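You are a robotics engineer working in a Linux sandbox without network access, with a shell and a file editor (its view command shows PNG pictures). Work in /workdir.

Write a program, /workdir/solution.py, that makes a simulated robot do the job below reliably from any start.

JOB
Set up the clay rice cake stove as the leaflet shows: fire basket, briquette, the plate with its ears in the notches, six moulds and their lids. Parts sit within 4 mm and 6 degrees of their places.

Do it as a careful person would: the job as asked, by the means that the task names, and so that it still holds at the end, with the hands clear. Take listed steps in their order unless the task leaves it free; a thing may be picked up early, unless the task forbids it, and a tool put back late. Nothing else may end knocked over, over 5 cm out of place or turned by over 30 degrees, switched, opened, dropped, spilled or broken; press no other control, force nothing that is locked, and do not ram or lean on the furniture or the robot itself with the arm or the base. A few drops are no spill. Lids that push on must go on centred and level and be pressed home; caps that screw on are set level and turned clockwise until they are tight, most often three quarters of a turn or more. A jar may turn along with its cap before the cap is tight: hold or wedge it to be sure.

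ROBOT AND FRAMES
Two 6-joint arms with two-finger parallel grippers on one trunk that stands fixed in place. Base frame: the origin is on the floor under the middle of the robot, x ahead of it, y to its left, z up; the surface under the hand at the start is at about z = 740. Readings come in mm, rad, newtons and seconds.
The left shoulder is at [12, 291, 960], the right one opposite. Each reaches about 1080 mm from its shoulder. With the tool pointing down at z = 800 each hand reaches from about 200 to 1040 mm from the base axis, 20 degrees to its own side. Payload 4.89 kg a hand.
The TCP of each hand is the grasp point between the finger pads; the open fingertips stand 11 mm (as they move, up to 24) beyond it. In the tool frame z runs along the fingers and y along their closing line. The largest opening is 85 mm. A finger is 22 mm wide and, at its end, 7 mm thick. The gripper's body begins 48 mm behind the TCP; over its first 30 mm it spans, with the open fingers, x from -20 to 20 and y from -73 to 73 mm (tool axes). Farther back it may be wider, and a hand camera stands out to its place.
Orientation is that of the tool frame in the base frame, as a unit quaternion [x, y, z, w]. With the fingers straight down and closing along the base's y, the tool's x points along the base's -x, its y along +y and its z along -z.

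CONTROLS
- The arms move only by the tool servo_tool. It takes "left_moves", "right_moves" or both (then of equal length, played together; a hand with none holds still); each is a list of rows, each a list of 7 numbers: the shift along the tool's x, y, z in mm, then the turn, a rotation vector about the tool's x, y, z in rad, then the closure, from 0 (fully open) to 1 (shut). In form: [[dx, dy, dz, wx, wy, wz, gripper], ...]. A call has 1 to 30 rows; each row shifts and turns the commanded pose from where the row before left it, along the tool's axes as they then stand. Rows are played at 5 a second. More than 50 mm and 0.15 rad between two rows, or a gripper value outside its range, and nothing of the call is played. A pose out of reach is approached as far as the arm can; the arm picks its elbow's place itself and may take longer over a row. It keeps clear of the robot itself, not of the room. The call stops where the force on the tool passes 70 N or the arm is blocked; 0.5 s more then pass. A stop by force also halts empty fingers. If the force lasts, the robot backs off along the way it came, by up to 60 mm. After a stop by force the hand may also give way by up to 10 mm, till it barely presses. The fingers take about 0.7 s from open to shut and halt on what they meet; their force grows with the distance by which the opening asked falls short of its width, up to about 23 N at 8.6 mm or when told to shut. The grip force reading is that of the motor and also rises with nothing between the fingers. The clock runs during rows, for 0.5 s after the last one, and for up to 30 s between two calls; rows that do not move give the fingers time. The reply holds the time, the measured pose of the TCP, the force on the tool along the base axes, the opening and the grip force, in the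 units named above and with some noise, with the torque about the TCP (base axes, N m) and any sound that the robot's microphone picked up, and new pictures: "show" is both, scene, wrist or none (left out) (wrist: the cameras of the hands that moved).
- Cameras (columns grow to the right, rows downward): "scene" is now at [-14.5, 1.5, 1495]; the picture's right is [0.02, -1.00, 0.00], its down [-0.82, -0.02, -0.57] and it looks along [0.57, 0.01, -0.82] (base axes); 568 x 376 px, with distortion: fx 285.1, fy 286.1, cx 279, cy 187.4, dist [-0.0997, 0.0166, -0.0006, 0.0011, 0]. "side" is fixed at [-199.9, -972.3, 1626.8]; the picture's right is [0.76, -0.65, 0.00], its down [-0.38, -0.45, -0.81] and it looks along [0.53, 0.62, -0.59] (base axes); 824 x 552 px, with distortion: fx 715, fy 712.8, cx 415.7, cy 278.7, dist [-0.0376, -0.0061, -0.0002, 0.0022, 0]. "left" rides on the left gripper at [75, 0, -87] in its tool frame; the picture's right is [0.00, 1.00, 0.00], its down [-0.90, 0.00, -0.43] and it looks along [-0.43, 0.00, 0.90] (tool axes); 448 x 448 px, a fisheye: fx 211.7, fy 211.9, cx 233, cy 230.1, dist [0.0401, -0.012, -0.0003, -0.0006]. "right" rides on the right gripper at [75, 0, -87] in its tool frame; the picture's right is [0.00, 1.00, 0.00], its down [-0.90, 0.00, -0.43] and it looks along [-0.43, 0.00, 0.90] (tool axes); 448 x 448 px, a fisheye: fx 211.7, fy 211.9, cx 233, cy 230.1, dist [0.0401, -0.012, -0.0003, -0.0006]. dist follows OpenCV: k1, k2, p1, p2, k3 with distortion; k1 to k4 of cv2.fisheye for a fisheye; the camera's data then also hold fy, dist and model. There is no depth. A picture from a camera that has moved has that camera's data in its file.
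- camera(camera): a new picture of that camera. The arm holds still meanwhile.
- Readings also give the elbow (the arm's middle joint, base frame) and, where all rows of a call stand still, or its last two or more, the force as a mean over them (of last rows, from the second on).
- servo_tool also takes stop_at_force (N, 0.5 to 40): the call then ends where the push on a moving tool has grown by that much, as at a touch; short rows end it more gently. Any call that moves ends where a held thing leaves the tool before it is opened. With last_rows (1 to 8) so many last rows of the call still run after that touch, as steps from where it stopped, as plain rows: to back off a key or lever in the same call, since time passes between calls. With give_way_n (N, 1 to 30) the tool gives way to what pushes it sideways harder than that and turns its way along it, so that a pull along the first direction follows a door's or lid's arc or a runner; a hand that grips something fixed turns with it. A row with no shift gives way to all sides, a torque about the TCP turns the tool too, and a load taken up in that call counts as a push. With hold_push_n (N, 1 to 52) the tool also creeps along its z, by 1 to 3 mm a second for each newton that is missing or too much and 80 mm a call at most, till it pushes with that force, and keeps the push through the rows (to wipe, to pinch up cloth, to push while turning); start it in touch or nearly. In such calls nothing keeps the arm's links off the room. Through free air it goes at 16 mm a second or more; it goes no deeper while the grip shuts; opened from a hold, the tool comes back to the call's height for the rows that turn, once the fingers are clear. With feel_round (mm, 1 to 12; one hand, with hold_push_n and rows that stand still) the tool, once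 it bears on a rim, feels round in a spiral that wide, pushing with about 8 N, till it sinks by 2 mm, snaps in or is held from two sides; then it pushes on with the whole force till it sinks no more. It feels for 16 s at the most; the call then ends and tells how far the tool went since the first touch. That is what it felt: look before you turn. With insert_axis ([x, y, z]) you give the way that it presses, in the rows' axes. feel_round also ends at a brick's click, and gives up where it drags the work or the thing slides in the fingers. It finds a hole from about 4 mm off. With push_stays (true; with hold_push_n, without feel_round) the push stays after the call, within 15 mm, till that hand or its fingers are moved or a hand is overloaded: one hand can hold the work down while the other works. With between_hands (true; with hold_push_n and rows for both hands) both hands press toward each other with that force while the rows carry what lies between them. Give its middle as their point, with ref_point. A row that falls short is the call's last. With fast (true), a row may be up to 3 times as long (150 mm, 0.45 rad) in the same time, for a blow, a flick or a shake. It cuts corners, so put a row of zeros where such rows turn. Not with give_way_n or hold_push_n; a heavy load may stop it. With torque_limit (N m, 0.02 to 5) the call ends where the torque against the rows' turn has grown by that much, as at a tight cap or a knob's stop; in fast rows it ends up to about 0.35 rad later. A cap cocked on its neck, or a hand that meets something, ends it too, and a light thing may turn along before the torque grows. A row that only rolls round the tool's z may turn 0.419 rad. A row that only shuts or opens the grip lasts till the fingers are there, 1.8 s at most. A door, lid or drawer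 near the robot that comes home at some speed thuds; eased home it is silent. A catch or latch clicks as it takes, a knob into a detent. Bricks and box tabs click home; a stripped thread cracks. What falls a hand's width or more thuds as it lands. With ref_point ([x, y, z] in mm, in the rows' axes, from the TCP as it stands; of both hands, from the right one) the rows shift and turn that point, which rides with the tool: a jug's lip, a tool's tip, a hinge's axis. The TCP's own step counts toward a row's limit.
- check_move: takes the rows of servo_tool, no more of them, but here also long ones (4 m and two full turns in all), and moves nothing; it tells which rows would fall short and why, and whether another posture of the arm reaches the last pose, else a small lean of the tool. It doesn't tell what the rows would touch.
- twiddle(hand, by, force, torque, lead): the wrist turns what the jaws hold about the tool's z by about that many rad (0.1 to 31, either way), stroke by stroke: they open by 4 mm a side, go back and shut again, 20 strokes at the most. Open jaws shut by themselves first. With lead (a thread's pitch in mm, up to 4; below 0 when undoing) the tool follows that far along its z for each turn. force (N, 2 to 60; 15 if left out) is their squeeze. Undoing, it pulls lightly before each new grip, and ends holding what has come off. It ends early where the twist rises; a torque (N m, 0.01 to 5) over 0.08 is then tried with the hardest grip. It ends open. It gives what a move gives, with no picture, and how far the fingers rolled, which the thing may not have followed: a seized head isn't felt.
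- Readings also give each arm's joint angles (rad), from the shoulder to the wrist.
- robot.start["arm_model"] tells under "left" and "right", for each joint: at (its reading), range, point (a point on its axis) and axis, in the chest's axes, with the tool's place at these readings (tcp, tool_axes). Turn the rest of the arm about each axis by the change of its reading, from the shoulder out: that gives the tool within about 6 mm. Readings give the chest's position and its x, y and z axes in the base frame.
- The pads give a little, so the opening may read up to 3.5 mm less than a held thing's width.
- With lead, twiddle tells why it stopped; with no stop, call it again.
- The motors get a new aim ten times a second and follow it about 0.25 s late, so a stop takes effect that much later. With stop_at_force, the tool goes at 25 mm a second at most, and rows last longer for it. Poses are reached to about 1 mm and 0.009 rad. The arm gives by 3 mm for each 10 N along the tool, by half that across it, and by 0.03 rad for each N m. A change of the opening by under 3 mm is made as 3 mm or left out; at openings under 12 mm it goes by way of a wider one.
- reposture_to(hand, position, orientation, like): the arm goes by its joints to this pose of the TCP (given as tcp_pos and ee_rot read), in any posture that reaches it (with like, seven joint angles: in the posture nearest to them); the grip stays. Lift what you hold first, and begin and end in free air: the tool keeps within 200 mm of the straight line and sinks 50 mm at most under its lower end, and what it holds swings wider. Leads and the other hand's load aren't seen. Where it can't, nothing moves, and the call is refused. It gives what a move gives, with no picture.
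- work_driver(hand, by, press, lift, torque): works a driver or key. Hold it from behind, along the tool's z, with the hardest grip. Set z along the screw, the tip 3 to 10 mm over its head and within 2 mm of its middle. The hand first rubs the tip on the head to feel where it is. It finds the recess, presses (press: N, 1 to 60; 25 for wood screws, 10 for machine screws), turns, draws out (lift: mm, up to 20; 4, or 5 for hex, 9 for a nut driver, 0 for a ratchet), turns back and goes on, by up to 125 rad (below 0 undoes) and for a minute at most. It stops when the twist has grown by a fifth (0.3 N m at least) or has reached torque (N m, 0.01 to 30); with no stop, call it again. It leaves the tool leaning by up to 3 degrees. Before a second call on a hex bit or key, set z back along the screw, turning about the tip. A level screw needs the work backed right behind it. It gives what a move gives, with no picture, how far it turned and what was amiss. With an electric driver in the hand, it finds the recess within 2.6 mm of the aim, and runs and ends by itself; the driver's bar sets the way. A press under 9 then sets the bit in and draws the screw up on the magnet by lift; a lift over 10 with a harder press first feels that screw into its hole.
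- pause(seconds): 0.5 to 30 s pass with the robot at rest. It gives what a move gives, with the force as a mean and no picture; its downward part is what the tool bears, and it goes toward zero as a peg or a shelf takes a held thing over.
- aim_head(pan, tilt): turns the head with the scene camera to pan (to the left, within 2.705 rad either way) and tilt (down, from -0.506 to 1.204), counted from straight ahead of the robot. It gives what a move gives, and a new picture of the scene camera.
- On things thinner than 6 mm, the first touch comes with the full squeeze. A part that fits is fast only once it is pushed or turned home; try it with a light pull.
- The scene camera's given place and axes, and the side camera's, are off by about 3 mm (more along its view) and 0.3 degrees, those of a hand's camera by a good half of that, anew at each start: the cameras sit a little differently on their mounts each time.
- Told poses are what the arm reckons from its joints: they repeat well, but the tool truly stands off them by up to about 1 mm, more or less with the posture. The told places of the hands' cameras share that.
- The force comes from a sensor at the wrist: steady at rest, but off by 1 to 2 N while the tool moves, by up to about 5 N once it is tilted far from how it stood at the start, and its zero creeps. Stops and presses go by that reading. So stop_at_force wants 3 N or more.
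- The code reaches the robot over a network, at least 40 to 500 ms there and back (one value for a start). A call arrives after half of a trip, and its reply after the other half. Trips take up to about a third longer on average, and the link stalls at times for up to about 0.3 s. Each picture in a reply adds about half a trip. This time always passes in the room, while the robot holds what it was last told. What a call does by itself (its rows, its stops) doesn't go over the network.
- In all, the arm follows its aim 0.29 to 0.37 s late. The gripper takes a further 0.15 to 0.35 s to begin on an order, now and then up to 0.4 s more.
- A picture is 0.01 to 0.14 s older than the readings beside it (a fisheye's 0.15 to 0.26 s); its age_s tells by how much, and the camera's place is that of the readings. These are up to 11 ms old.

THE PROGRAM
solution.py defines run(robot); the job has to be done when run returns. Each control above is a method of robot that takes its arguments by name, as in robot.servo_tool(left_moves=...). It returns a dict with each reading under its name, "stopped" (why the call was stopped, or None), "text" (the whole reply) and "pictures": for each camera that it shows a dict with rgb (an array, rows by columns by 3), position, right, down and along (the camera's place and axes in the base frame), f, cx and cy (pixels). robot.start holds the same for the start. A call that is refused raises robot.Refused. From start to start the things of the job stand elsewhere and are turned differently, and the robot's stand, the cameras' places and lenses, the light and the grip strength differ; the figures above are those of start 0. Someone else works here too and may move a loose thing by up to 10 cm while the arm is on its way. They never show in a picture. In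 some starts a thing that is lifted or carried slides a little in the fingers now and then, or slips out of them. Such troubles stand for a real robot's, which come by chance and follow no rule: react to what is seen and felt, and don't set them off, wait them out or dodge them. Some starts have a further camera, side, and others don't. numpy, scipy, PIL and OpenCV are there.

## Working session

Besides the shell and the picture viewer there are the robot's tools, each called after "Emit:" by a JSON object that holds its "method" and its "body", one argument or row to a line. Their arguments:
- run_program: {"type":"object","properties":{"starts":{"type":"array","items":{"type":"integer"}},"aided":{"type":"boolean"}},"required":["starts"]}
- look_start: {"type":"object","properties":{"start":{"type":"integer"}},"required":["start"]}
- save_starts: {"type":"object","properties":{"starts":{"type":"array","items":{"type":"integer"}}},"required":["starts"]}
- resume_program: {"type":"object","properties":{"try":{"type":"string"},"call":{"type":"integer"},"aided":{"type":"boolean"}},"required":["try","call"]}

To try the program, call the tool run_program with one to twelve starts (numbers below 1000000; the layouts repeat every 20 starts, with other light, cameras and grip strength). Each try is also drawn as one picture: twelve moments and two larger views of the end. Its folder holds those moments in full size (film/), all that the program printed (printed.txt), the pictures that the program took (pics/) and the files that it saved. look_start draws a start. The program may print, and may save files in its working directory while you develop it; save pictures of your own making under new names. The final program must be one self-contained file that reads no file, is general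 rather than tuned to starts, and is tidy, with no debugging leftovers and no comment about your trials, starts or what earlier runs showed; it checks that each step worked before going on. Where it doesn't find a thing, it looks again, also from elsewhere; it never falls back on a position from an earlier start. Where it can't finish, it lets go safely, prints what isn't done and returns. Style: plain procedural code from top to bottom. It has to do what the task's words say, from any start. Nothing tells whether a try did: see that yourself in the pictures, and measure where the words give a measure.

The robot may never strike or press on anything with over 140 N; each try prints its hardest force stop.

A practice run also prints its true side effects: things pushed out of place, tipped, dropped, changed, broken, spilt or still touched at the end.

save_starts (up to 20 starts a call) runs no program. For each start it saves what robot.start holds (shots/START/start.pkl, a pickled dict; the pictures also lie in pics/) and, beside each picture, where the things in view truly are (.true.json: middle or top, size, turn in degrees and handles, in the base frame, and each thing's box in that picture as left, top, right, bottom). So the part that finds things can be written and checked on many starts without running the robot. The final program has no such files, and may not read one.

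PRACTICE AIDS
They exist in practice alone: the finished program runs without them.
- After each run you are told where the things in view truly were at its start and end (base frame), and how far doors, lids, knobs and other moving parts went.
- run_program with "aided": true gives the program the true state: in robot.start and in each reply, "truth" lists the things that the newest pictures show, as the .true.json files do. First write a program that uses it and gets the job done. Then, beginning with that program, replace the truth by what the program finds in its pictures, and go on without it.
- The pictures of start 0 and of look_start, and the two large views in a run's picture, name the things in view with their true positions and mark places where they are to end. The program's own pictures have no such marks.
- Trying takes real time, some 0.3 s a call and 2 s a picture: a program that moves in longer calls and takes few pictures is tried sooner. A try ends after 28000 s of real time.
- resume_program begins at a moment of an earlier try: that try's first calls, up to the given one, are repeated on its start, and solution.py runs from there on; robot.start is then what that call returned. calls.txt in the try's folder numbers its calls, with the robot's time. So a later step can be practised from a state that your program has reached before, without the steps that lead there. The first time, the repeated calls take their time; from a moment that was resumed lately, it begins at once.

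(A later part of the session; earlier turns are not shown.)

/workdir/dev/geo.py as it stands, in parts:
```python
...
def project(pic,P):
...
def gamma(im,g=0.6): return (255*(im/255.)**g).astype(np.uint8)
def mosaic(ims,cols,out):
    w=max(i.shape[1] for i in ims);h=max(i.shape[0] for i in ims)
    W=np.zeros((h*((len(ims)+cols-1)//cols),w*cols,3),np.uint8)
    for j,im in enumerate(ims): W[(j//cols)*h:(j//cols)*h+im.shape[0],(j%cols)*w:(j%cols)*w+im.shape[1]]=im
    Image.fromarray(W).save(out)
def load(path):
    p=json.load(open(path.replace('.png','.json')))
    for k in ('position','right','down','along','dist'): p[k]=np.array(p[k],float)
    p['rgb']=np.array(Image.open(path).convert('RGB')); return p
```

```bash
cd /workdir; grep -v "every row" runs/007_start0/printed.txt | cut -c1-235 | sed 's/no clear posture reaches the last pose from here/NOPOST/; s/ and 0.0 rad//g'
```

```text
right 232 -284 0 0 right : row 2, 3 (row 2: the arm would meet the robot's body; short by 12.0 mm; NOPOST; it does with the tool turned by [-0.192, 0.192, 0.0] rad about the base ax
right 232 -284 90 0 right : row 3 (row 3: the arm would meet the robot's body; short by 75.0 mm; another posture of the arm reaches the last pose)
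right 232 -284 -90 0 right : row 3 (row 3: the arm would meet the robot's body; short by 75.0 mm; another posture of the arm reaches the last pose)
right 232 -284 170 0 right : row 3 (row 3: the arm would meet the robot's body; short by 75.0 mm; another posture of the arm reaches the last pose)
right 232 -284 0 -20 right : row 2, 3 (row 2: the arm would meet the robot's body; short by 93.0 mm; NOPOST; it does with the tool turned by [-0.244, 0.0, -0.087] rad about the base
right 232 -284 -60 20 right : row 2, 3 (row 2: the arm would meet the robot's body; short by 6.0 mm; another posture of the arm reaches the last pose)
right 268 -404 0 0 right : row 3 (row 3: the arm would meet the robot's body; short by 81.0 mm; another posture of the arm reaches the last pose)
right 268 -404 90 0 right : row 3 (row 3: the arm would meet the robot's body; short by 81.0 mm; another posture of the arm reaches the last pose)
right 268 -404 -90 0 right : row 3 (row 3: the arm would meet the robot's body; short by 81.0 mm; another posture of the arm reaches the last pose)
right 268 -404 170 0 right : row 1, 2, 3 (row 1: joint 6 at its end ; short by 20.0 mm and 0.279 rad; another posture of the arm reaches the last pose)
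right 268 -404 0 -20 right : row 2, 3 (row 2: the arm would meet the robot's body; short by 94.0 mm; NOPOST; it does with the tool turned by [0.0, 0.262, 0.0] rad about the base axe
right 268 -404 60 20 right : row 3 (row 3: the arm would meet the robot's body; short by 24.0 mm; NOPOST; it does with the tool turned by [-0.122, -0.209, 0.087] rad about the base 
right 268 -404 -60 20 right : row 3 (row 3: the arm would meet the robot's body; short by 80.0 mm; NOPOST; it does with the tool turned by [-0.122, 0.209, 0.087] rad about the base 
right 277 -284 0 0 right : row 3 (row 3: the arm would meet the robot's body; short by 35.0 mm; NOPOST; it does with the tool turned by [-0.262, 0.0, 0.0] rad about the base axes)
right 277 -284 90 0 right : row 3 (row 3: the arm would meet the robot's body; short by 35.0 mm; NOPOST; it does with the tool turned by [0.0, -0.262, 0.0] rad about the base axes)
right 277 -284 -90 0 right : row 3 (row 3: the arm would meet the robot's body; short by 35.0 mm; NOPOST; it does with the tool turned by [0.0, 0.262, 0.0] rad about the base axes)
right 277 -284 170 0 right : row 3 (row 3: the arm would meet the robot's body; short by 35.0 mm; NOPOST; it does with the tool turned by [0.262, -0.052, 0.0] rad about the base axe
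right 277 -284 0 -20 right : row 2, 3 (row 2: the arm would meet the robot's body; short by 59.0 mm; NOPOST; it does with the tool turned by [-0.244, 0.0, -0.087] rad about the base
right 300 -350 0 0 right : row 3 (row 3: the arm would meet the robot's body; short by 44.0 mm; NOPOST; it does with the tool turned by [-0.262, 0.0, 0.0] rad about the base axes)
right 300 -350 90 0 right : row 3 (row 3: the arm would meet the robot's body; short by 44.0 mm; NOPOST; it does with the tool turned by [0.0, -0.262, 0.0] rad about the base axes)
right 300 -350 -90 0 right : row 3 (row 3: the arm would meet the robot's body; short by 44.0 mm; NOPOST; it does with the tool turned by [0.0, 0.262, 0.0] rad about the base axes)
right 300 -350 170 0 right : row 1, 2, 3 (row 1: joint 6 at its end ; short by 7.0 mm and 0.105 rad; NOPOST; it does with the tool turned by [0.262, -0.052, 0.0] rad about the base axes)
right 300 -350 0 -20 right : row 2, 3 (row 2: the arm would meet the robot's body; short by 66.0 mm; NOPOST; it does with the tool turned by [-0.175, 0.192, -0.07] rad about the bas
right 330 -420 170 0 right : row 1, 2, 3 (row 1: joint 6 at its end ; short by 20.0 mm and 0.279 rad; NOPOST; it does with the tool turned by [0.157, -0.209, 0.0] rad about the base axes)
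right 330 -420 0 -20 right : row 2, 3 (row 2: the arm would meet the robot's body; short by 49.0 mm; another posture of the arm reaches the last pose)
right 250 -200 0 -20 right : row 2, 3 (row 2: the arm would meet the robot's body; short by 7.0 mm; another posture of the arm reaches the last pose)
right 958 -381 170 0 right : row 1, 2 (row 1: joint 6 at its end ; short by 4.0 mm and 0.052 rad; another posture of the arm reaches the last pose)
right 958 -381 0 20 right : row 2, 3 (row 2: joint 3 at its end ; short by 83.0 mm; NOPOST; it does with the tool turned by [0.0, -0.524, 0.0] rad about the base axes)
right 958 -381 0 35 right : row 2, 3 (row 2: joint 3 at its end ; short by 156.0 mm; NOPOST)
right 958 -381 60 20 right : row 2, 3 (row 2: joint 3 at its end ; short by 35.0 mm; NOPOST; it does with the tool turned by [-0.244, -0.419, 0.175] rad about the base axes)
right 958 -381 -60 20 right : row 2, 3 (row 2: joint 3 at its end ; short by 32.0 mm; NOPOST; it does with the tool turned by [0.244, -0.419, -0.175] rad about the base axes)
right 900 -200 0 20 right : row 2, 3 (row 2: joint 3 at its end ; short by 49.0 mm; NOPOST; it does with the tool turned by [0.349, -0.367, -0.122] rad about the base axes)
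right 900 -200 0 35 right : row 2, 3 (row 2: joint 3 at its end ; short by 124.0 mm; NOPOST)
right 900 -200 60 20 right : row 2, 3 (row 2: joint 3 at its end ; short by 20.0 mm; NOPOST; it does with the tool turned by [0.07, -0.244, 0.07] rad about the base axes)
right 300 150 0 20 right : row 1, 2, 3 (row 1: the arm would meet the other arm; short by 118.0 mm and 0.07 rad; another posture of the arm reaches the last pose)
right 300 150 0 35 right : row 1, 2, 3 (row 1: the arm would meet the other arm; short by 178.0 mm and 0.192 rad; another posture of the arm reaches the last pose)
right 300 150 60 20 right : row 1, 2, 3 (row 1: the arm would meet the other arm; short by 173.0 mm and 0.332 rad; another posture of the arm reaches the last pose)
right 830 200 0 0 right : row 1, 2, 3 (row 1: the arm would meet the other arm; short by 217.0 mm; NOPOST)
right 830 200 90 0 right : row 1, 2, 3 (row 1: the arm would meet the other arm; short by 217.0 mm and 0.541 rad; NOPOST)
right 830 200 -90 0 right : row 1, 2, 3 (row 1: the arm would meet the other arm; short by 217.0 mm and 0.541 rad; NOPOST)
right 830 200 170 0 right : row 1, 2, 3 (row 1: the arm would meet the other arm; short by 218.0 mm and 0.995 rad; NOPOST)
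right 830 200 0 20 right : row 1, 2, 3 (row 1: the arm would meet the other arm; short by 177.0 mm and 0.105 rad; NOPOST)
right 830 200 0 -20 right : row 1, 2, 3 (row 1: the arm would meet the other arm; short by 240.0 mm and 0.122 rad; another posture of the arm reaches the last pose)
right 830 200 0 35 right : row 1, 2, 3 (row 1: joint 3 at its end ; short by 94.0 mm and 0.105 rad; NOPOST)
right 830 200 60 20 right : row 1, 2, 3 (row 1: the arm would meet the other arm; short by 234.0 mm and 0.384 rad; NOPOST)
right 830 200 -60 20 right : row 1, 2, 3 (row 1: the arm would meet the other arm; short by 127.0 mm and 0.227 rad; NOPOST)
left 232 -284 0 0 left : row 2, 3 (row 2: the arm would meet the other arm; short by 41.0 mm; NOPOST; it does with the tool turned by [0.0, 0.262, 0.0] rad about the base axes)
left 232 -284 90 0 left : row 2, 3 (row 2: the arm would meet the other arm; short by 17.0 mm; another posture of the arm reaches the last pose)
left 232 -284 -90 0 left : row 2, 3 (row 2: the arm would meet the other arm; short by 17.0 mm; another posture of the arm reaches the last pose)
left 232 -284 170 0 left : row 1, 2, 3 (row 1: joint 6 at its end ; short by 119.0 mm and 0.75 rad; another posture of the arm reaches the last pose)
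left 232 -284 0 20 left : row 1, 3 (row 1: the arm would meet the other arm; short by 10.0 mm; another posture of the arm reaches the last pose)
left 232 -284 0 -20 left : row 2, 3 (row 2: the arm would meet the other arm; short by 80.0 mm; NOPOST; it does with the tool turned by [-0.489, 0.0, -0.175] rad about the base axes
left 232 -284 0 35 left : row 1, 2, 3 (row 1: the arm would meet the other arm; short by 7.0 mm and 0.017 rad; another posture of the arm reaches the last pose)
left 232 -284 -60 20 left : row 1, 2 (row 1: the arm would meet the other arm; short by 26.0 mm and 0.07 rad; another posture of the arm reaches the last pose)
left 268 -404 0 0 left : row 1, 2, 3 (row 1: the arm would meet the other arm; short by 83.0 mm; another posture of the arm reaches the last pose)
left 268 -404 90 0 left : row 1, 2, 3 (row 1: the arm would meet the other arm; short by 83.0 mm and 0.244 rad; another posture of the arm reaches the last pose)
left 268 -404 -90 0 left : row 1, 2, 3 (row 1: the arm would meet the other arm; short by 83.0 mm and 0.244 rad; another posture of the arm reaches the last pose)
left 268 -404 170 0 left : row 1, 2, 3 (row 1: joint 6 at its end ; short by 153.0 mm and 0.82 rad; another posture of the arm reaches the last pose)
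left 268 -404 0 20 left : row 1, 2, 3 (row 1: the arm would meet the other arm; short by 149.0 mm and 0.087 rad; another posture of the arm reaches the last pose)
left 268 -404 0 -20 left : row 2, 3 (row 2: the arm would meet the other arm; short by 35.0 mm; NOPOST; it does with the tool turned by [-0.349, 0.367, -0.122] rad about the base ax
left 268 -404 0 35 left : row 1, 2, 3 (row 1: the arm would meet the other arm; short by 146.0 mm and 0.157 rad; another posture of the arm reaches the last pose)
left 268 -404 60 20 left : row 1 (row 1: the arm would meet the other arm; short by 68.0 mm and 0.122 rad; another posture of the arm reaches the last pose)
left 268 -404 -60 20 left : row 1, 2, 3 (row 1: the arm would meet the other arm; short by 190.0 mm and 0.367 rad; NOPOST; it does with the tool turned by [-0.489, 0.122, 0.122] rad about the b
left 271 310 0 0 left : row 3 (row 3: the arm would meet the robot's body; short by 56.0 mm; another posture of the arm reaches the last pose)
left 271 310 90 0 left : row 3 (row 3: the arm would meet the robot's body; short by 56.0 mm; another posture of the arm reaches the last pose)
left 271 310 -90 0 left : row 3 (row 3: the arm would meet the robot's body; short by 56.0 mm; another posture of the arm reaches the last pose)
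left 271 310 170 0 left : row 3 (row 3: the arm would meet the robot's body; short by 56.0 mm; another posture of the arm reaches the last pose)
left 271 310 0 -20 left : row 2, 3 (row 2: the arm would meet the robot's body; short by 75.0 mm; NOPOST; it does with the tool turned by [-0.175, 0.192, -0.07] rad about the base a
left 271 310 60 20 left : row 3 (row 3: the arm would meet the robot's body; short by 18.0 mm; NOPOST; it does with the tool turned by [-0.122, -0.209, 0.087] rad about the base axe
left 271 218 170 0 left : row 1, 2, 3 (row 1: joint 6 at its end ; short by 9.0 mm and 0.105 rad; another posture of the arm reaches the last pose)
left 271 218 0 -20 left : row 2, 3 (row 2: the arm would meet the robot's body; short by 13.0 mm; another posture of the arm reaches the last pose)
left 236 53 170 0 left : row 1, 2, 3 (row 1: joint 6 at its end ; short by 42.0 mm and 0.454 rad; another posture of the arm reaches the last pose)
39.9
```

```bash
cd /workdir; cat > dev/t4.py <<'EOF'
import sys; sys.path.insert(0,'dev')
from geo import *
from scipy.ndimage import map_coordinates
def samp(p,P):
    uv=project(p,P); ok=(np.hypot(uv[:,0]-224,uv[:,1]-224)<200)&(uv[:,1]<250) if p['model']=='fisheye' else np.ones(len(uv),bool)
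    if ok.mean()<0.9: return None
    return np.median(np.stack([map_coordinates(p['rgb'][...,c].astype(float),[uv[:,1],uv[:,0]],order=1) for c in range(3)],-1),0)
a=np.radians(np.arange(0,360,15))
def ring(c,r,z): return np.stack([c[0]+r*np.cos(a),c[1]+r*np.sin(a),np.full(len(a),740.+z)],-1)
res={}
for i in range(20):
    s=pickle.load(open(f'shots/{i}/start.pkl','rb'))
    for cam in ('scene','left','right'):
        p=s['pictures'][cam]; T=json.load(open(f'shots/{i}/pics/000_{cam}.true.json'))['things']
        f=p['rgb'].reshape(-1,3).astype(float)+4; l=np.log(f)
        m=(l[:,0]-l[:,1]>0.08)&(l[:,0]-l[:,1]<0.35)&(l[:,1]-l[:,2]>0.3)&(f[:,1]>70)
        tb=np.median(l[m],0)
        res.setdefault((cam=='scene','table'),[]).append([tb[1],tb[0]-tb[1],tb[1]-tb[2]])
        for t in T:
            spec={'clay lid':[('lid',20,10)],'clay mould':[('mrim',26.5,30),('min',12,30)],'mould plate':[('plate',103,10)],'charcoal briquette':[('briq',10,44)],'fire basket':[('basket',40,34)],'clay brazier':[('brim',119,118),('bin',70,80)]}.get(t['name'],[])
            for n,r,z in spec:
                c=samp(p,ring(t['centre'],r,z))
                if c is None: continue
                d=np.log(c+4)-tb
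                res.setdefault((cam=='scene',n),[]).append([d[1],d[0]-d[1],d[1]-d[2]])
for k in sorted(res):
    v=np.array(res[k]); print(k,len(v),*[np.round(np.percentile(v[:,j],[1,10,50,90,99]),2) for j in range(3)])
EOF
python3 dev/t4.py
cat > dev/t5.py <<'EOF'
import sys; sys.path.insert(0,'dev')
from geo import *
ims=[]
for r in (1,9,10,13):
    S={s[0]:s[1] for s in pickle.load(open(f'runs/006_start{r}/shots.pkl','rb'))}
    for n in ('survey_right','brazier1','plate_right90', {1:'lid5_over',9:'mould0_lost',10:'briq_after',13:'briq_after'}[r]): ims.append(S[n]['rgb'][::-1,::-1])
mosaic(ims,4,'dev/a.png')
EOF
python3 dev/t5.py
```

```text
(False, 'basket') 12 [-1.99 -1.84 -1.69 -1.54 -1.5 ] [-0.15 -0.13 -0.1  -0.08 -0.07] [-0.41 -0.38 -0.33 -0.29 -0.28]
(False, 'bin') 19 [-1.06 -1.   -0.94 -0.89 -0.88] [0.1  0.1  0.12 0.13 0.14] [-0.28 -0.27 -0.26 -0.24 -0.23]
(False, 'brim') 13 [-0.47 -0.39 -0.36 -0.33 -0.3 ] [0.2  0.2  0.21 0.23 0.23] [-0.11 -0.09 -0.08 -0.06 -0.05]
(False, 'briq') 17 [-1.32 -1.27 -1.1  -1.04 -1.03] [-0.21 -0.21 -0.19 -0.18 -0.17] [-0.45 -0.44 -0.42 -0.4  -0.39]
(False, 'lid') 160 [-0.57 -0.5  -0.44 -0.4  -0.37] [0.2  0.22 0.24 0.25 0.26] [-0.07 -0.06 -0.04 -0.03 -0.  ]
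(False, 'min') 169 [-1.57 -1.45 -1.34 -1.26 -1.21] [0.05 0.06 0.09 0.13 0.21] [-0.33 -0.31 -0.28 -0.24 -0.18]
(False, 'mrim') 163 [-0.83 -0.45 -0.26 -0.15 -0.11] [0.06 0.08 0.12 0.17 0.28] [-0.11 -0.09 -0.05 -0.01  0.13]
(False, 'plate') 16 [-0.87 -0.84 -0.78 -0.72 -0.71] [0.08 0.09 0.1  0.11 0.11] [-0.26 -0.26 -0.25 -0.22 -0.22]
(False, 'table') 40 [4.69 4.81 4.94 5.08 5.15] [0.16 0.17 0.21 0.25 0.29] [0.36 0.4  0.45 0.48 0.5 ]
(True, 'basket') 20 [-1.78 -1.73 -1.63 -1.52 -1.16] [-0.17 -0.15 -0.12 -0.04 -0.03] [-0.39 -0.37 -0.31 -0.26 -0.26]
(True, 'bin') 19 [-1.01 -0.96 -0.9  -0.85 -0.83] [0.09 0.1  0.1  0.12 0.12] [-0.29 -0.29 -0.28 -0.26 -0.25]
(True, 'brim') 19 [-0.68 -0.41 -0.32 -0.28 -0.28] [0.12 0.13 0.16 0.2  0.25] [-0.17 -0.15 -0.13 -0.09 -0.05]
(True, 'briq') 20 [-1.26 -1.23 -1.09 -1.05 -1.03] [-0.24 -0.22 -0.2  -0.19 -0.17] [-0.45 -0.44 -0.43 -0.42 -0.4 ]
(True, 'lid') 120 [-0.56 -0.51 -0.42 -0.37 -0.33] [0.17 0.21 0.23 0.24 0.25] [-0.2  -0.07 -0.05 -0.03 -0.  ]
(True, 'min') 120 [-1.42 -1.35 -1.26 -1.17 -1.11] [0.06 0.07 0.1  0.15 0.19] [-0.33 -0.31 -0.27 -0.22 -0.13]
(True, 'mrim') 120 [-0.79 -0.51 -0.3  -0.16 -0.04] [0.03 0.07 0.1  0.18 0.23] [-0.14 -0.12 -0.08  0.    0.08]
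(True, 'plate') 20 [-0.82 -0.81 -0.76 -0.69 -0.66] [0.08 0.09 0.09 0.11 0.11] [-0.29 -0.28 -0.26 -0.23 -0.22]
(True, 'table') 20 [4.77 4.79 4.91 4.98 5.  ] [0.17 0.2  0.22 0.26 0.29] [0.4  0.42 0.46 0.49 0.51]
```

View /workdir/dev/a.png

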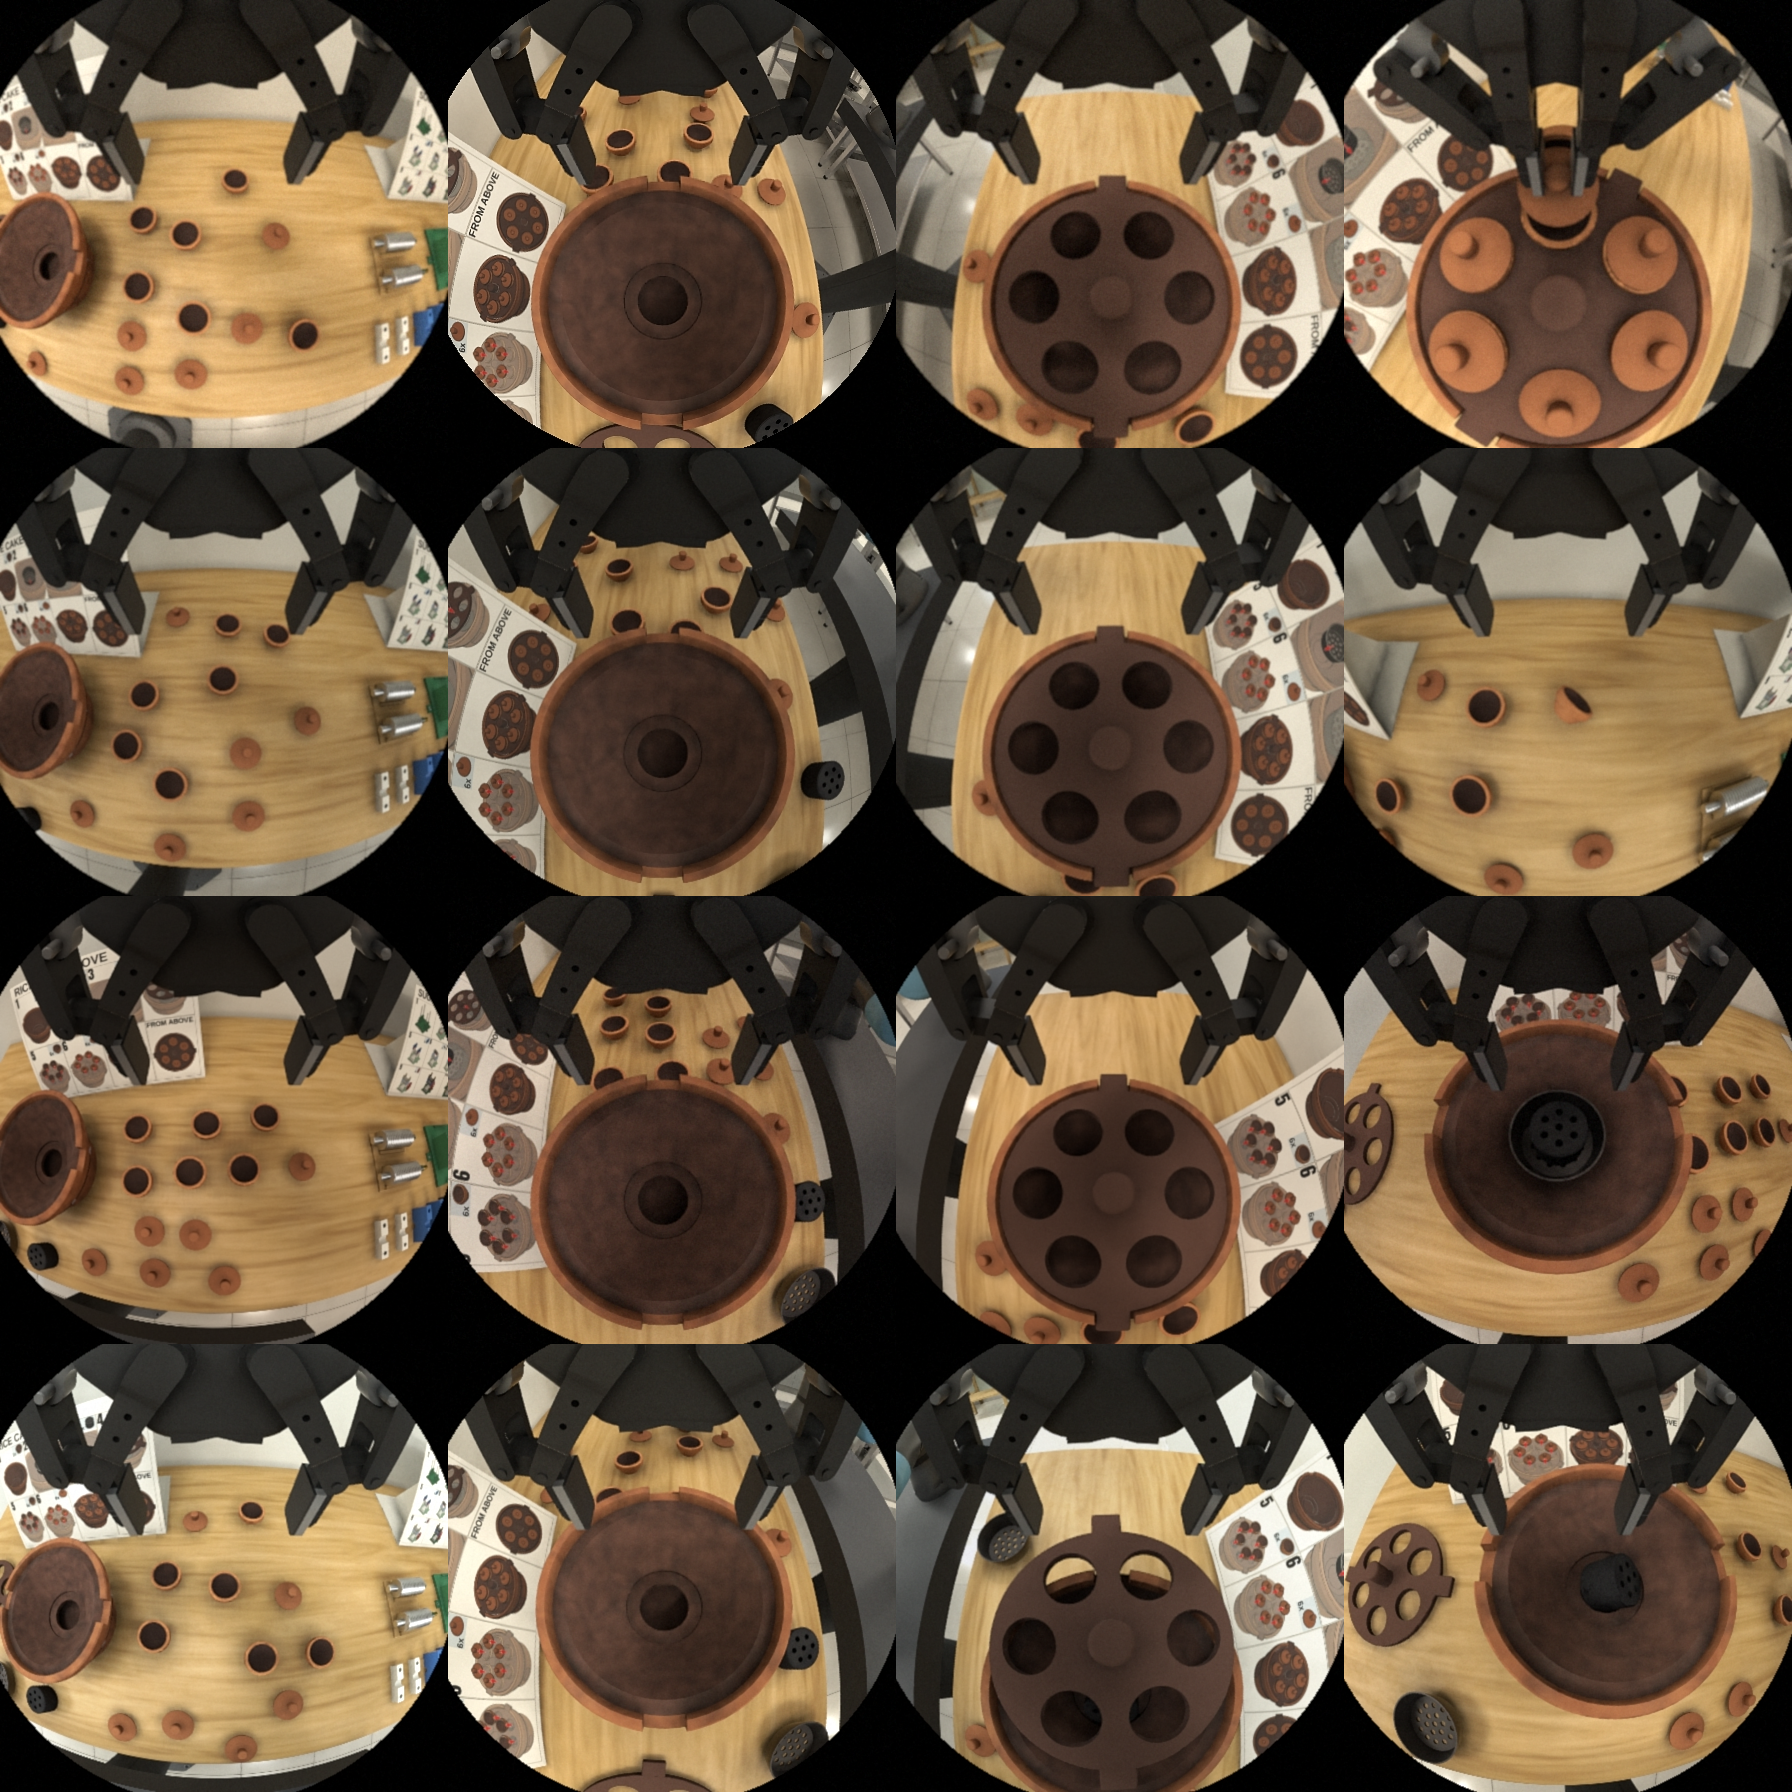

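```bash
cd /workdir; mkdir -p src; cat > src/a_geo.py <<'EOF'
"""Set up the clay rice cake stove: fire basket, briquette, plate, six moulds, six lids.

Every part is found in the cameras' pictures by its colours and located by fitting its outline.
The left arm builds the stove, the right arm sets the moulds and lids. Each part is looked at
before it is gripped, in the hand, and in its place; one that is lost or sits badly is taken again.
Lengths are in mm, angles in degrees, poses are 4 x 4 matrices in the base frame.
"""
import cv2
import numpy as np
from scipy import ndimage
from scipy.spatial import cKDTree
from scipy.spatial.transform import Rotation

TABLE = 740.0
WOOD, CLAY, BROWN, BLACK, PALE = range(5)

# Half sections of the parts: radius, height over the foot, colour of the face up to the next corner.
SECTIONS = {
    "brazier": [(0, 0, CLAY), (92, 0, CLAY), (96, 30, CLAY), (124.5, 116, CLAY), (122.5, 118, CLAY),
                (114, 118, CLAY), (113, 103, BROWN), (102, 103, BROWN), (46, 47, BROWN), (45, 44, BROWN),
                (29.5, 44, BROWN), (29.5, 10, BROWN), (0, 10, BROWN)],
    "basket": [(0, 0, BLACK), (41.5, 0, BLACK), (48.5, 34, BLACK), (46, 34, BLACK), (39.8, 4, BLACK),
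               (0, 4, BLACK)],
    "briquette": [(0, 0, BLACK), (29, 0, BLACK), (29, 42.5, BLACK), (27.5, 44, BLACK), (0, 44, BLACK)],
    "plate": [(0, 0, BROWN), (15, 0, BROWN), (15, 49, BROWN), (13, 51, BROWN), (0, 51, BROWN)],
    "mould": [(0, 0, CLAY), (16.5, 0, CLAY), (22, 8, CLAY), (23, 17, CLAY), (29, 17, CLAY), (29, 28.5, CLAY),
              (27.5, 30, CLAY), (24.2, 30, BROWN), (20, 14, BROWN), (14, 5, BROWN), (0, 4, BROWN)],
    "lid": [(0, 0, CLAY), (21, 0, CLAY), (21.5, 6, CLAY), (28, 6, CLAY), (28, 8.5, CLAY), (7, 17, CLAY),
            (8, 22, CLAY), (8, 34, CLAY), (7, 35, CLAY), (0, 35, CLAY)],
}
PLATE_RADIUS, PLATE_THICK, EAR_REACH, EAR_HALF = 110.0, 10.0, 134.0, 15.0
HOLE_RADIUS, HOLE_RING = 25.0, 71.5
NOTCH_HALF, LEDGE = 17.5, 103.0
GRID = 0.25


# ---------------------------------------------------------------- poses

def shift(x=0.0, y=0.0, z=0.0):
    pose = np.eye(4)
    pose[:3, 3] = x, y, z
    return pose


def turn(x=0.0, y=0.0, z=0.0):
    """A turn by a rotation vector in degrees."""
    pose = np.eye(4)
    pose[:3, :3] = Rotation.from_rotvec([x, y, z], degrees=True).as_matrix()
    return pose


def invert(pose):
    return np.linalg.inv(pose)


def apply(pose, points):
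    return np.asarray(points, float) @ pose[:3, :3].T + pose[:3, 3]


def unit(vectors):
    return vectors / (np.linalg.norm(vectors, axis=-1, keepdims=True) + 1e-12)


def tilt_of(pose):
    return np.degrees(np.arccos(np.clip(pose[2, 2], -1, 1)))


def yaw_of(pose):
    """The turn about the vertical that is left when the tilt is taken out."""
    return np.degrees(np.arctan2(pose[1, 0] - pose[0, 1], pose[0, 0] + pose[1, 1]))


def apart(a, b):
    """Level distance between two poses."""
    return np.hypot(*(a[:2, 3] - b[:2, 3]))


def circle(radius, z, count, x=0.0, y=0.0):
    """Points of a level circle and their tangents, six numbers to a row."""
    a = (np.arange(count) + 0.5) * 2 * np.pi / count
    return np.c_[x + radius * np.cos(a), y + radius * np.sin(a), np.full(count, z), -np.sin(a), np.cos(a), 0 * a]


def line(start, end, count):
    start, end = np.array(start, float), np.array(end, float)
    along = (np.arange(count)[:, None] + 0.5) / count
    return np.c_[start + along * (end - start), np.tile(unit(end - start), (count, 1))]


# ---------------------------------------------------------------- shapes of the parts

def hole_centres():
    """The plate's six holes in its own frame, whose x runs through the ears."""
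    a = np.radians(30 + 60 * np.arange(6))
    return np.c_[HOLE_RING * np.cos(a), HOLE_RING * np.sin(a)]


def build_shape(kind):
    """A part's table of signed distances and colours, and the curves that may show as edges."""
    section = np.array(SECTIONS[kind], float)
    radius, height = section[:, :2].max(0)
    cells = np.stack(np.meshgrid(np.arange(0, radius + 30, GRID), np.arange(-30, height + 30, GRID),
                                 indexing="ij"), -1)
    nearest = np.full(cells.shape[:2], 1e9)
    colour = np.zeros(cells.shape[:2], int)
    inside = np.zeros(cells.shape[:2], bool)
    for a, b in zip(section[:-1], section[1:]):
        side, offset = b[:2] - a[:2], cells - a[:2]
        gap = np.linalg.norm(offset - np.clip(offset @ side / (side @ side), 0, 1)[..., None] * side, axis=-1)
        colour[gap < nearest] = a[2]
        nearest = np.minimum(nearest, gap)
        if side[1]:
            spans = (a[1] > cells[..., 1]) != (b[1] > cells[..., 1])
            inside ^= spans & (offset[..., 0] < offset[..., 1] * side[0] / side[1])
    curves = [circle(r, z, int(np.clip(2 * r, 16, 120))) for r, z, _ in section if r > 0]
    creases = []
    if kind == "plate":
        for z, into in ((0, curves), (PLATE_THICK, creases)):
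            into.append(circle(PLATE_RADIUS, z, 120))
            into += [circle(HOLE_RADIUS, z, 32, x, y) for x, y in hole_centres()]
            for s in (-1, 1):
                into.append(line((s * EAR_REACH, -EAR_HALF, z), (s * EAR_REACH, EAR_HALF, z), 8))
                into += [line((s * 112, y, z), (s * EAR_REACH, y, z), 8) for y in (-EAR_HALF, EAR_HALF)]
        radius = EAR_REACH
    if kind == "brazier":
        creases += [line((s * 115, y, 118), (s * 122, y, 118), 8) for s in (-1, 1) for y in (-NOTCH_HALF, NOTCH_HALF)]
        creases.append(circle(29.5, 44, 60))
    return {"distance": np.where(inside, -nearest, nearest), "colour": colour, "section": section,
            "curves": np.vstack(curves), "creases": np.vstack(creases + [np.zeros((0, 6))]),
            "radius": radius, "height": height, "size": np.hypot(radius, height / 2) + 1}


SHAPES = {kind: build_shape(kind) for kind in SECTIONS}


def distance_to(kind, points):
    """Signed distance from points in a part's frame to its surface, and the colour there."""
    shape = SHAPES[kind]
    x, y, z = np.abs(points[:, 0]), np.abs(points[:, 1]), points[:, 2]
    r = np.hypot(x, y)
    i = np.minimum(r / GRID + 0.5, shape["colour"].shape[0] - 1).astype(int)
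    j = np.clip((z + 30) / GRID + 0.5, 0, shape["colour"].shape[1] - 1).astype(int)
    beyond = np.hypot(r - i * GRID, z + 30 - j * GRID)
    gap = shape["distance"][i, j]
    gap = np.where(beyond > GRID, np.hypot(gap, beyond), gap)
    if kind == "brazier":
        gap = np.maximum(gap, np.minimum(NOTCH_HALF - y, z - LEDGE))
    if kind == "plate":
        flat = np.minimum(r - PLATE_RADIUS, np.maximum(x - EAR_REACH, y - EAR_HALF))
        for hx, hy in hole_centres()[:2]:
            flat = np.maximum(flat, HOLE_RADIUS - np.hypot(x - hx, y - hy))
        gap = np.minimum(gap, np.maximum(flat, np.abs(z - PLATE_THICK / 2) - PLATE_THICK / 2))
    return gap, shape["colour"][i, j]


def trace(kind, eye, directions):
    """Cast rays in a part's frame: the depth of each hit (inf for a miss) and its colour (-1)."""
    shape = SHAPES[kind]
    middle = np.array([0, 0, shape["height"] / 2]) - eye
    mid_depth = directions @ middle
    chord = shape["size"] ** 2 - (middle @ middle - mid_depth ** 2)
    half = np.sqrt(np.maximum(chord, 0))
    depth, end = np.maximum(mid_depth - half, 0), mid_depth + half
    colour = np.full(len(directions), -1)
    live = np.flatnonzero(chord > 0)
    for _ in range(90):
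        gap, met = distance_to(kind, eye + directions[live] * depth[live, None])
        hit = gap < 0.02
        colour[live[hit]] = met[hit]
        depth[live] += np.where(hit, 0, np.maximum(gap, 0.3))
        live = live[~hit & (depth[live] < end[live])]
        if not len(live):
            break
    return np.where(colour >= 0, depth, np.inf), colour


def flanks(kind, eye):
    """Points where a round part's smooth faces turn away from the eye, with their tangents."""
    rows = [np.zeros(6)]
    section = SHAPES[kind]["section"]
    for a, b in zip(section[:-1, :2], section[1:, :2]):
        dr, dz = b - a
        if abs(dz) < 4:
            continue
        count = int(np.ceil(np.hypot(dr, dz) / 4))
        for r, z in a + (np.arange(count)[:, None] + 0.5) / count * (b - a):
            cosine = (r - dr / dz * (z - eye[2])) / (np.hypot(eye[0], eye[1]) + 1e-9)
            if abs(cosine) < 1:
                for phi in np.arctan2(eye[1], eye[0]) + np.arccos(cosine) * np.array([-1, 1]):
                    rows.append([r * np.cos(phi), r * np.sin(phi), z, dr * np.cos(phi), dr * np.sin(phi), dz])
    return np.array(rows)[1:]


def outline(kind, eye):
    """A part's edges as seen from an eye in its frame.

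    Gives the points, the way across each edge, and the colours on the near and far side (-1: none).
    """
    shape = SHAPES[kind]
    rows = np.vstack([shape["creases"], shape["curves"], flanks(kind, eye)])
    points, sight = rows[:, :3], rows[:, :3] - eye
    across = unit(np.cross(rows[:, 3:], sight))
    depth, colour = trace(kind, eye, unit(np.vstack([sight - 0.4 * across, sight + 0.4 * across])))
    depth = np.minimum(depth.reshape(2, -1), 1e6) - np.linalg.norm(sight, axis=1)
    colour = colour.reshape(2, -1)
    swap = depth[1] < depth[0]
    near, far = np.where(swap, colour[::-1], colour)
    crease = np.arange(len(rows)) < len(shape["creases"])
    seen = (depth.min(0) > -5) & (depth.min(0) < 2) & (crease | (near != far))
    return points[seen], np.where(swap[:, None], -across, across)[seen], near[seen], far[seen]


# ---------------------------------------------------------------- shape of the hand

def tip_reach(opening):
    """How far the fingertips stand beyond the TCP."""
    return float(np.interp(opening, [0, 17, 29, 42, 59, 72, 85], [23.6, 23.9, 23.4, 21.9, 18.9, 15.5, 10.5]))


def hand_boxes(opening):
    """The fingers, their links, the body and the camera, as boxes (x, y and z ranges) in the tool frame."""
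    g, t = opening / 2, tip_reach(opening)
    finger = [(11, g, g + 7.5, t - 12, t), (11, g, g + 13, t - 30, t - 12), (14, g, g + 26, t - 45, t - 30),
              (20, max(g - 12, 0), g + 34, t - 62, t - 45), (20, 0, max(g + 32, 63), -95, t - 62)]
    boxes = [(-x, x, s * y0, s * y1, z0, z1) for x, y0, y1, z0, z1 in finger for s in (-1, 1)]
    return boxes + [(-38, 38, -45, 45, -200, -62), (38, 95, -22, 22, -125, -72)]


def box_points(box, spacing):
    """Points on the faces of a box."""
    axes = [np.linspace(a, b, int(np.ceil(abs(b - a) / spacing)) + 1) for a, b in np.reshape(box, (3, 2))]
    points = np.stack(np.meshgrid(*axes, indexing="ij"), -1).reshape(-1, 3)
    return points[(points == box[0::2]).any(1) | (points == box[1::2]).any(1)]

EOF
cat > src/b_see.py <<'EOF'

# ---------------------------------------------------------------- pictures

def to_pixels(view, local):
    """Pixels of points given in a camera's frame."""
    x, y, z = local[..., 0], local[..., 1], local[..., 2]
    k = view["dist"]
    if view["model"] == "fisheye":
        r = np.hypot(x, y) + 1e-9
        angle = np.minimum(np.arctan2(r, z), 1.5)
        scale = angle * np.polyval([k[3], k[2], k[1], k[0], 1], angle ** 2) / r
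        u, v = x * scale, y * scale
    else:
        a, b = np.clip(x / np.maximum(z, 1), -1.6, 1.6), np.clip(y / np.maximum(z, 1), -1.6, 1.6)
        r2 = a * a + b * b
        scale = np.polyval([k[4], k[1], k[0], 1], r2)
        u = a * scale + 2 * k[2] * a * b + k[3] * (r2 + 2 * a * a)
        v = b * scale + k[2] * (r2 + 2 * b * b) + 2 * k[3] * a * b
    return np.stack([view["cx"] + view["f"] * u, view["cy"] + view["fy"] * v], -1)


def project(view, points):
    return to_pixels(view, apply(invert(view["pose"]), points))


def sight_lines(view, pixels):
    """Directions in the base frame through pixels of a hand camera."""
    u, v = (pixels[:, 0] - view["cx"]) / view["f"], (pixels[:, 1] - view["cy"]) / view["fy"]
    k, bent = view["dist"], np.hypot(u, v) + 1e-9
    angle = bent
    for _ in range(6):
        angle = bent / np.polyval([k[3], k[2], k[1], k[0], 1], angle ** 2)
    return np.c_[u / bent * np.sin(angle), v / bent * np.sin(angle), np.cos(angle)] @ view["pose"][:3, :3].T


def sample(image, pixels):
    pixels = pixels.astype(np.float32)
    return cv2.remap(image, pixels[..., 0], pixels[..., 1], cv2.INTER_LINEAR)


def classify(rgb):
    """How much each pixel looks like wood, clay, dark clay, black or something pale.

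    Brightness and hue are taken relative to the table top, which cancels exposure and colour cast.
    """
    logs = np.log(cv2.GaussianBlur(rgb, (0, 0), 0.7) + 4)
    tones = np.dstack([logs[..., 1], logs[..., 0] - logs[..., 1], logs[..., 1] - logs[..., 2]])
    woody = (tones[..., 0] > 4.2) & (np.abs(tones[..., 1] - 0.21) < 0.13) & (tones[..., 2] > 0.28)
    tones -= np.median(tones[woody], 0) if woody.sum() > 300 else np.array([5.0, 0.21, 0.45])
    ranges = np.array([[(-0.9, 0.4), (-0.04, 0.05), (-0.07, 0.2)], [(-1.7, 0.0), (0.15, 0.5), (-0.14, 0.3)],
                       [(-2.6, -0.6), (0.02, 0.16), (-0.4, -0.2)], [(-3.5, -0.9), (-0.3, -0.1), (-0.55, -0.25)],
                       [(-0.7, 1.0), (-0.9, -0.14), (-0.9, -0.28)]], np.float32)
    excess = np.maximum(ranges[..., 0] - tones[:, :, None], 0) + np.maximum(tones[:, :, None] - ranges[..., 1], 0)
    misfit = ((excess / np.float32([0.2, 0.045, 0.07])) ** 2).sum(-1)
    odds = np.exp(-0.5 * (misfit - misfit.min(-1, keepdims=True)))
    return [np.ascontiguousarray(c) for c in np.moveaxis(odds / odds.sum(-1, keepdims=True), -1, 0)]


def make_view(picture, opening=None, mount=np.eye(4)):
    """A picture with its camera's pose, its colour classes and a mask of what the hand does not hide."""
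    view = {key: picture[key] for key in ("f", "fy", "cx", "cy", "dist", "model")}
    pose = np.eye(4)
    pose[:3, :3] = Rotation.from_matrix(np.c_[picture["right"], picture["down"], picture["along"]]).as_matrix()
    pose[:3, 3] = picture["position"]
    view["pose"] = pose @ mount
    view["rgb"] = picture["rgb"].astype(np.float32)
    view["colours"] = classify(view["rgb"])
    clear = np.ones(view["rgb"].shape[:2], np.uint8)
    if opening is not None:
        rows, columns = np.indices(clear.shape)
        clear[np.hypot(columns - view["cx"], rows - view["cy"]) > 1.08 * view["f"]] = 0
        for box in hand_boxes(opening)[:-1]:
            corners = to_pixels(view, apply(invert(CAMERA @ mount), box_points(box, 12)))
            cv2.fillConvexPoly(clear, cv2.convexHull(corners.round().astype(np.int32)), 0)
    view["clear"] = cv2.erode(clear, np.ones((5, 5), np.uint8), borderValue=0).astype(np.float32)
    return view


# The hand camera's pose in the tool frame.
CAMERA = shift(75, 0, -87) @ turn(y=-25.6) @ turn(z=90)


# ---------------------------------------------------------------- locating a part by its edges

def match_edges(view, pose, kind, edges, reach):
    """Search across a part's predicted edges for the edges in a picture.

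    Gives the part's points, the directions of search, the pixels found and how sure each one is.
    """
    points, across, near, far = edges
    pixels = project(view, apply(pose, points))
    normals = unit(project(view, apply(pose, points + 0.2 * across)) - pixels)
    steps = np.arange(-reach - 2, reach + 2.1, 0.5)
    rays = pixels[:, None] + steps[:, None] * normals[:, None]
    keep = sample(view["clear"], pixels[:, None] + np.array([-1.5, 1.5])[:, None] * normals[:, None]).min(1) > 0.99
    sideways = normals[:, None, ::-1] * [-1, 1]
    rgb = sum(sample(view["rgb"], rays + s * sideways) for s in (-1, 0, 1)) / 3
    classes = np.stack([sample(c, rays) for c in view["colours"]])
    own = classes[near, np.arange(len(points))]
    own = own + (near == BROWN)[:, None] * classes[BLACK] * (far != BROWN)[:, None] * (kind == "mould")
    change = np.linalg.norm(rgb[:, 5:-3] - rgb[:, 3:-5], axis=-1)
    contrast = change / (rgb[:, 4:-4].mean(-1) + 25)
    likely = (0.1 + 0.9 * own[:, :-8]) * (1 - 0.75 * own[:, 8:] * (near != far)[:, None])
    score = np.sqrt(contrast) * likely * sample(view["clear"], rays)[:, 4:-4]
    peak = (change[:, 1:-1] >= change[:, :-2]) & (change[:, 1:-1] >= change[:, 2:])
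    score = score[:, 1:-1] * peak * np.exp(-0.5 * (steps[5:-5] / (1.2 * reach)) ** 2)
    best, index = score.argmax(1), np.arange(len(points))
    before, at, after = (change[index, best + k] for k in range(3))
    offset = steps[best + 5] + 0.25 * np.clip((after - before) / (2 * at - before - after + 1e-6), -1, 1)
    sure = np.clip(contrast[index, best + 1] / 0.15, 0, 1) * np.clip(score[index, best] / 0.1, 0, 1)
    return points[keep], normals[keep], (pixels + offset[:, None] * normals)[keep], sure[keep]


def nudge(values):
    return shift(*values[:3]) @ turn(*values[3:])


def fit(kind, pose, views, freedom, reaches=(7, 4, 2.5, 2), frame=None, mount_freedom=None):
    """Refine a part's pose so that its edges meet those in the pictures.

    freedom holds how far the pose may be off (three shifts, three turns) in frame, by default the
    part's own. With mount_freedom the error of the camera's mount is solved for as well.
    Gives the pose, the share of its edges that were found, and the mount's error.
    """
    frame = pose if frame is None else frame
    local = invert(frame) @ pose
    sigma = np.array([*freedom, *(mount_freedom or [])], float)
    values = np.zeros(len(sigma))

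    def unpack(v):
        return frame @ nudge(v[:6]) @ local, nudge(v[6:]) if mount_freedom else np.eye(4)

    def misses(v):
        part, mount = unpack(v)
        return np.concatenate([((to_pixels(view, apply(invert(view["pose"] @ mount) @ part, points)) - found)
                                * normals).sum(1) for view, (points, normals, found, _) in zip(views, matches)])

    for reach in reaches:
        part, mount = unpack(values)
        matches = []
        for view in views:
            moved = dict(view, pose=view["pose"] @ mount)
            edges = outline(kind, (invert(part) @ moved["pose"])[:3, 3])
            matches.append(match_edges(moved, part, kind, edges, reach) if len(edges[0]) else
                           (np.zeros((0, 3)), np.zeros((0, 2)), np.zeros((0, 2)), np.zeros(0)))
        sure = np.concatenate([m[3] for m in matches])
        if len(sure) < 12:
            return pose, 0.0, np.eye(4)
        miss = misses(values)
        slopes = np.stack([(misses(values + 0.01 * e) - miss) / 0.01 for e in np.eye(len(values))], 1)
        step = np.zeros(len(values))
        for scale in np.array([1, 0.6, 0.4, 0.3, 0.25, 0.25]) * reach:
            weight = sure / (1 + ((miss + slopes @ step) / scale) ** 2) ** 2
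            normal = slopes.T @ (slopes * weight[:, None]) + np.diag(sigma ** -2)
            step = -np.linalg.solve(normal, slopes.T @ (weight * miss) + values / sigma ** 2)
        values = values + step
    part, mount = unpack(values)
    return part, float(np.mean(sure * np.exp(-0.5 * misses(values) ** 2))), mount


ON_TABLE = (20, 20, 0.3, 0.05, 0.05, 20)
ANY_POSE = (10, 10, 10, 20, 20, 20)

EOF
cat > dev/lib.py <<'EOF'
import sys, pickle, json, glob, time
sys.path.insert(0,'/workdir/dev')
from PIL import Image
for _f in sorted(glob.glob('/workdir/src/[a-z]_*.py')): exec(compile(open(_f).read(),_f,'exec'))
from geo import mosaic, gamma, load
NAMES={'fire basket':'basket','charcoal briquette':'briquette','mould plate':'plate','clay mould':'mould','clay lid':'lid','clay brazier':'brazier'}
def tpose(t):
    k=NAMES[t['name']]
    return shift(t['centre'][0],t['centre'][1],t['foot_top_z'][0] if t['tilt']==0 else t['centre'][2]-SHAPES[k]['height']/2)@turn(z=t['yaw'])
def shots(run): return {s[0]:s for s in pickle.load(open(f'/workdir/runs/{run}/shots.pkl','rb'))}
def draw(view,kind,pose,scale=3,half=None,g=0.7,out=None):
    e=outline(kind,(invert(pose)@view['pose'])[:3,3]); px=project(view,apply(pose,e[0]))
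    c=project(view,apply(pose,[0,0,SHAPES[kind]['height']/2]))
    half=half or int(np.abs(px-c).max()+10); out=out or 2*half*scale; scale=out/(2*half)
    M=np.array([[-scale,0,out/2+scale*c[0]],[0,-scale,out/2+scale*c[1]]])
    im=cv2.warpAffine(gamma(view['rgb'],g),M,(out,out),flags=cv2.INTER_CUBIC)
    ok=sample(view['clear'],px[None])[0]>0.99
    for p,o in zip(px,ok):
        q=M@[p[0],p[1],1]; cv2.circle(im,(int(round(q[0])),int(round(q[1]))),1,(0,255,0) if o else (0,0,255),-1)
    return im
def classes(view):
    pal=np.array([[230,220,60],[255,60,0],[120,60,140],[0,0,0],[255,255,255]])
    im=np.dstack(view['colours'])@pal
    return (im*(0.5+0.5*view['clear'][...,None])+(1-view['clear'][...,None])*np.array([0,100,60])).astype(np.uint8)[::-1,::-1]
EOF
cat > dev/t6.py <<'EOF'
from lib import *
S=shots('005_start0'); S1=shots('006_start1'); S9=shots('006_start9')
ims=[]
for s in (S['basket_lift'],S['briq_over'],S['plate_over'],S['mould5_over'],S1['survey_right'],S1['lid1_lift'],S9['basket_over'],S9['lid_done']):
    t=time.time(); v=make_view(s[1],s[5]); print(time.time()-t)
    T=np.eye(4);T[:3,:3]=s[4];T[:3,3]=s[3]
    ims.append(classes(v))
print(np.round(invert(T)@v['pose'],3),np.round(CAMERA,3))
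mosaic(ims,4,'/workdir/dev/a.png')
EOF
python3 dev/t6.py
```

```text
0.13923382759094238
0.08744955062866211
0.08918213844299316
0.07764077186584473
0.08575201034545898
0.08175206184387207
0.0786595344543457
0.07746052742004395
[[-0.0000e+00 -9.0300e-01 -4.3000e-01  7.5405e+01]
 [ 1.0000e+00  0.0000e+00 -1.0000e-03  5.4800e-01]
 [ 1.0000e-03 -4.3000e-01  9.0300e-01 -8.7600e+01]
 [ 0.0000e+00  0.0000e+00  0.0000e+00  1.0000e+00]] [[  0.     -0.902  -0.432  75.   ]
 [  1.      0.      0.      0.   ]
 [  0.     -0.432   0.902 -87.   ]
 [  0.      0.      0.      1.   ]]
```

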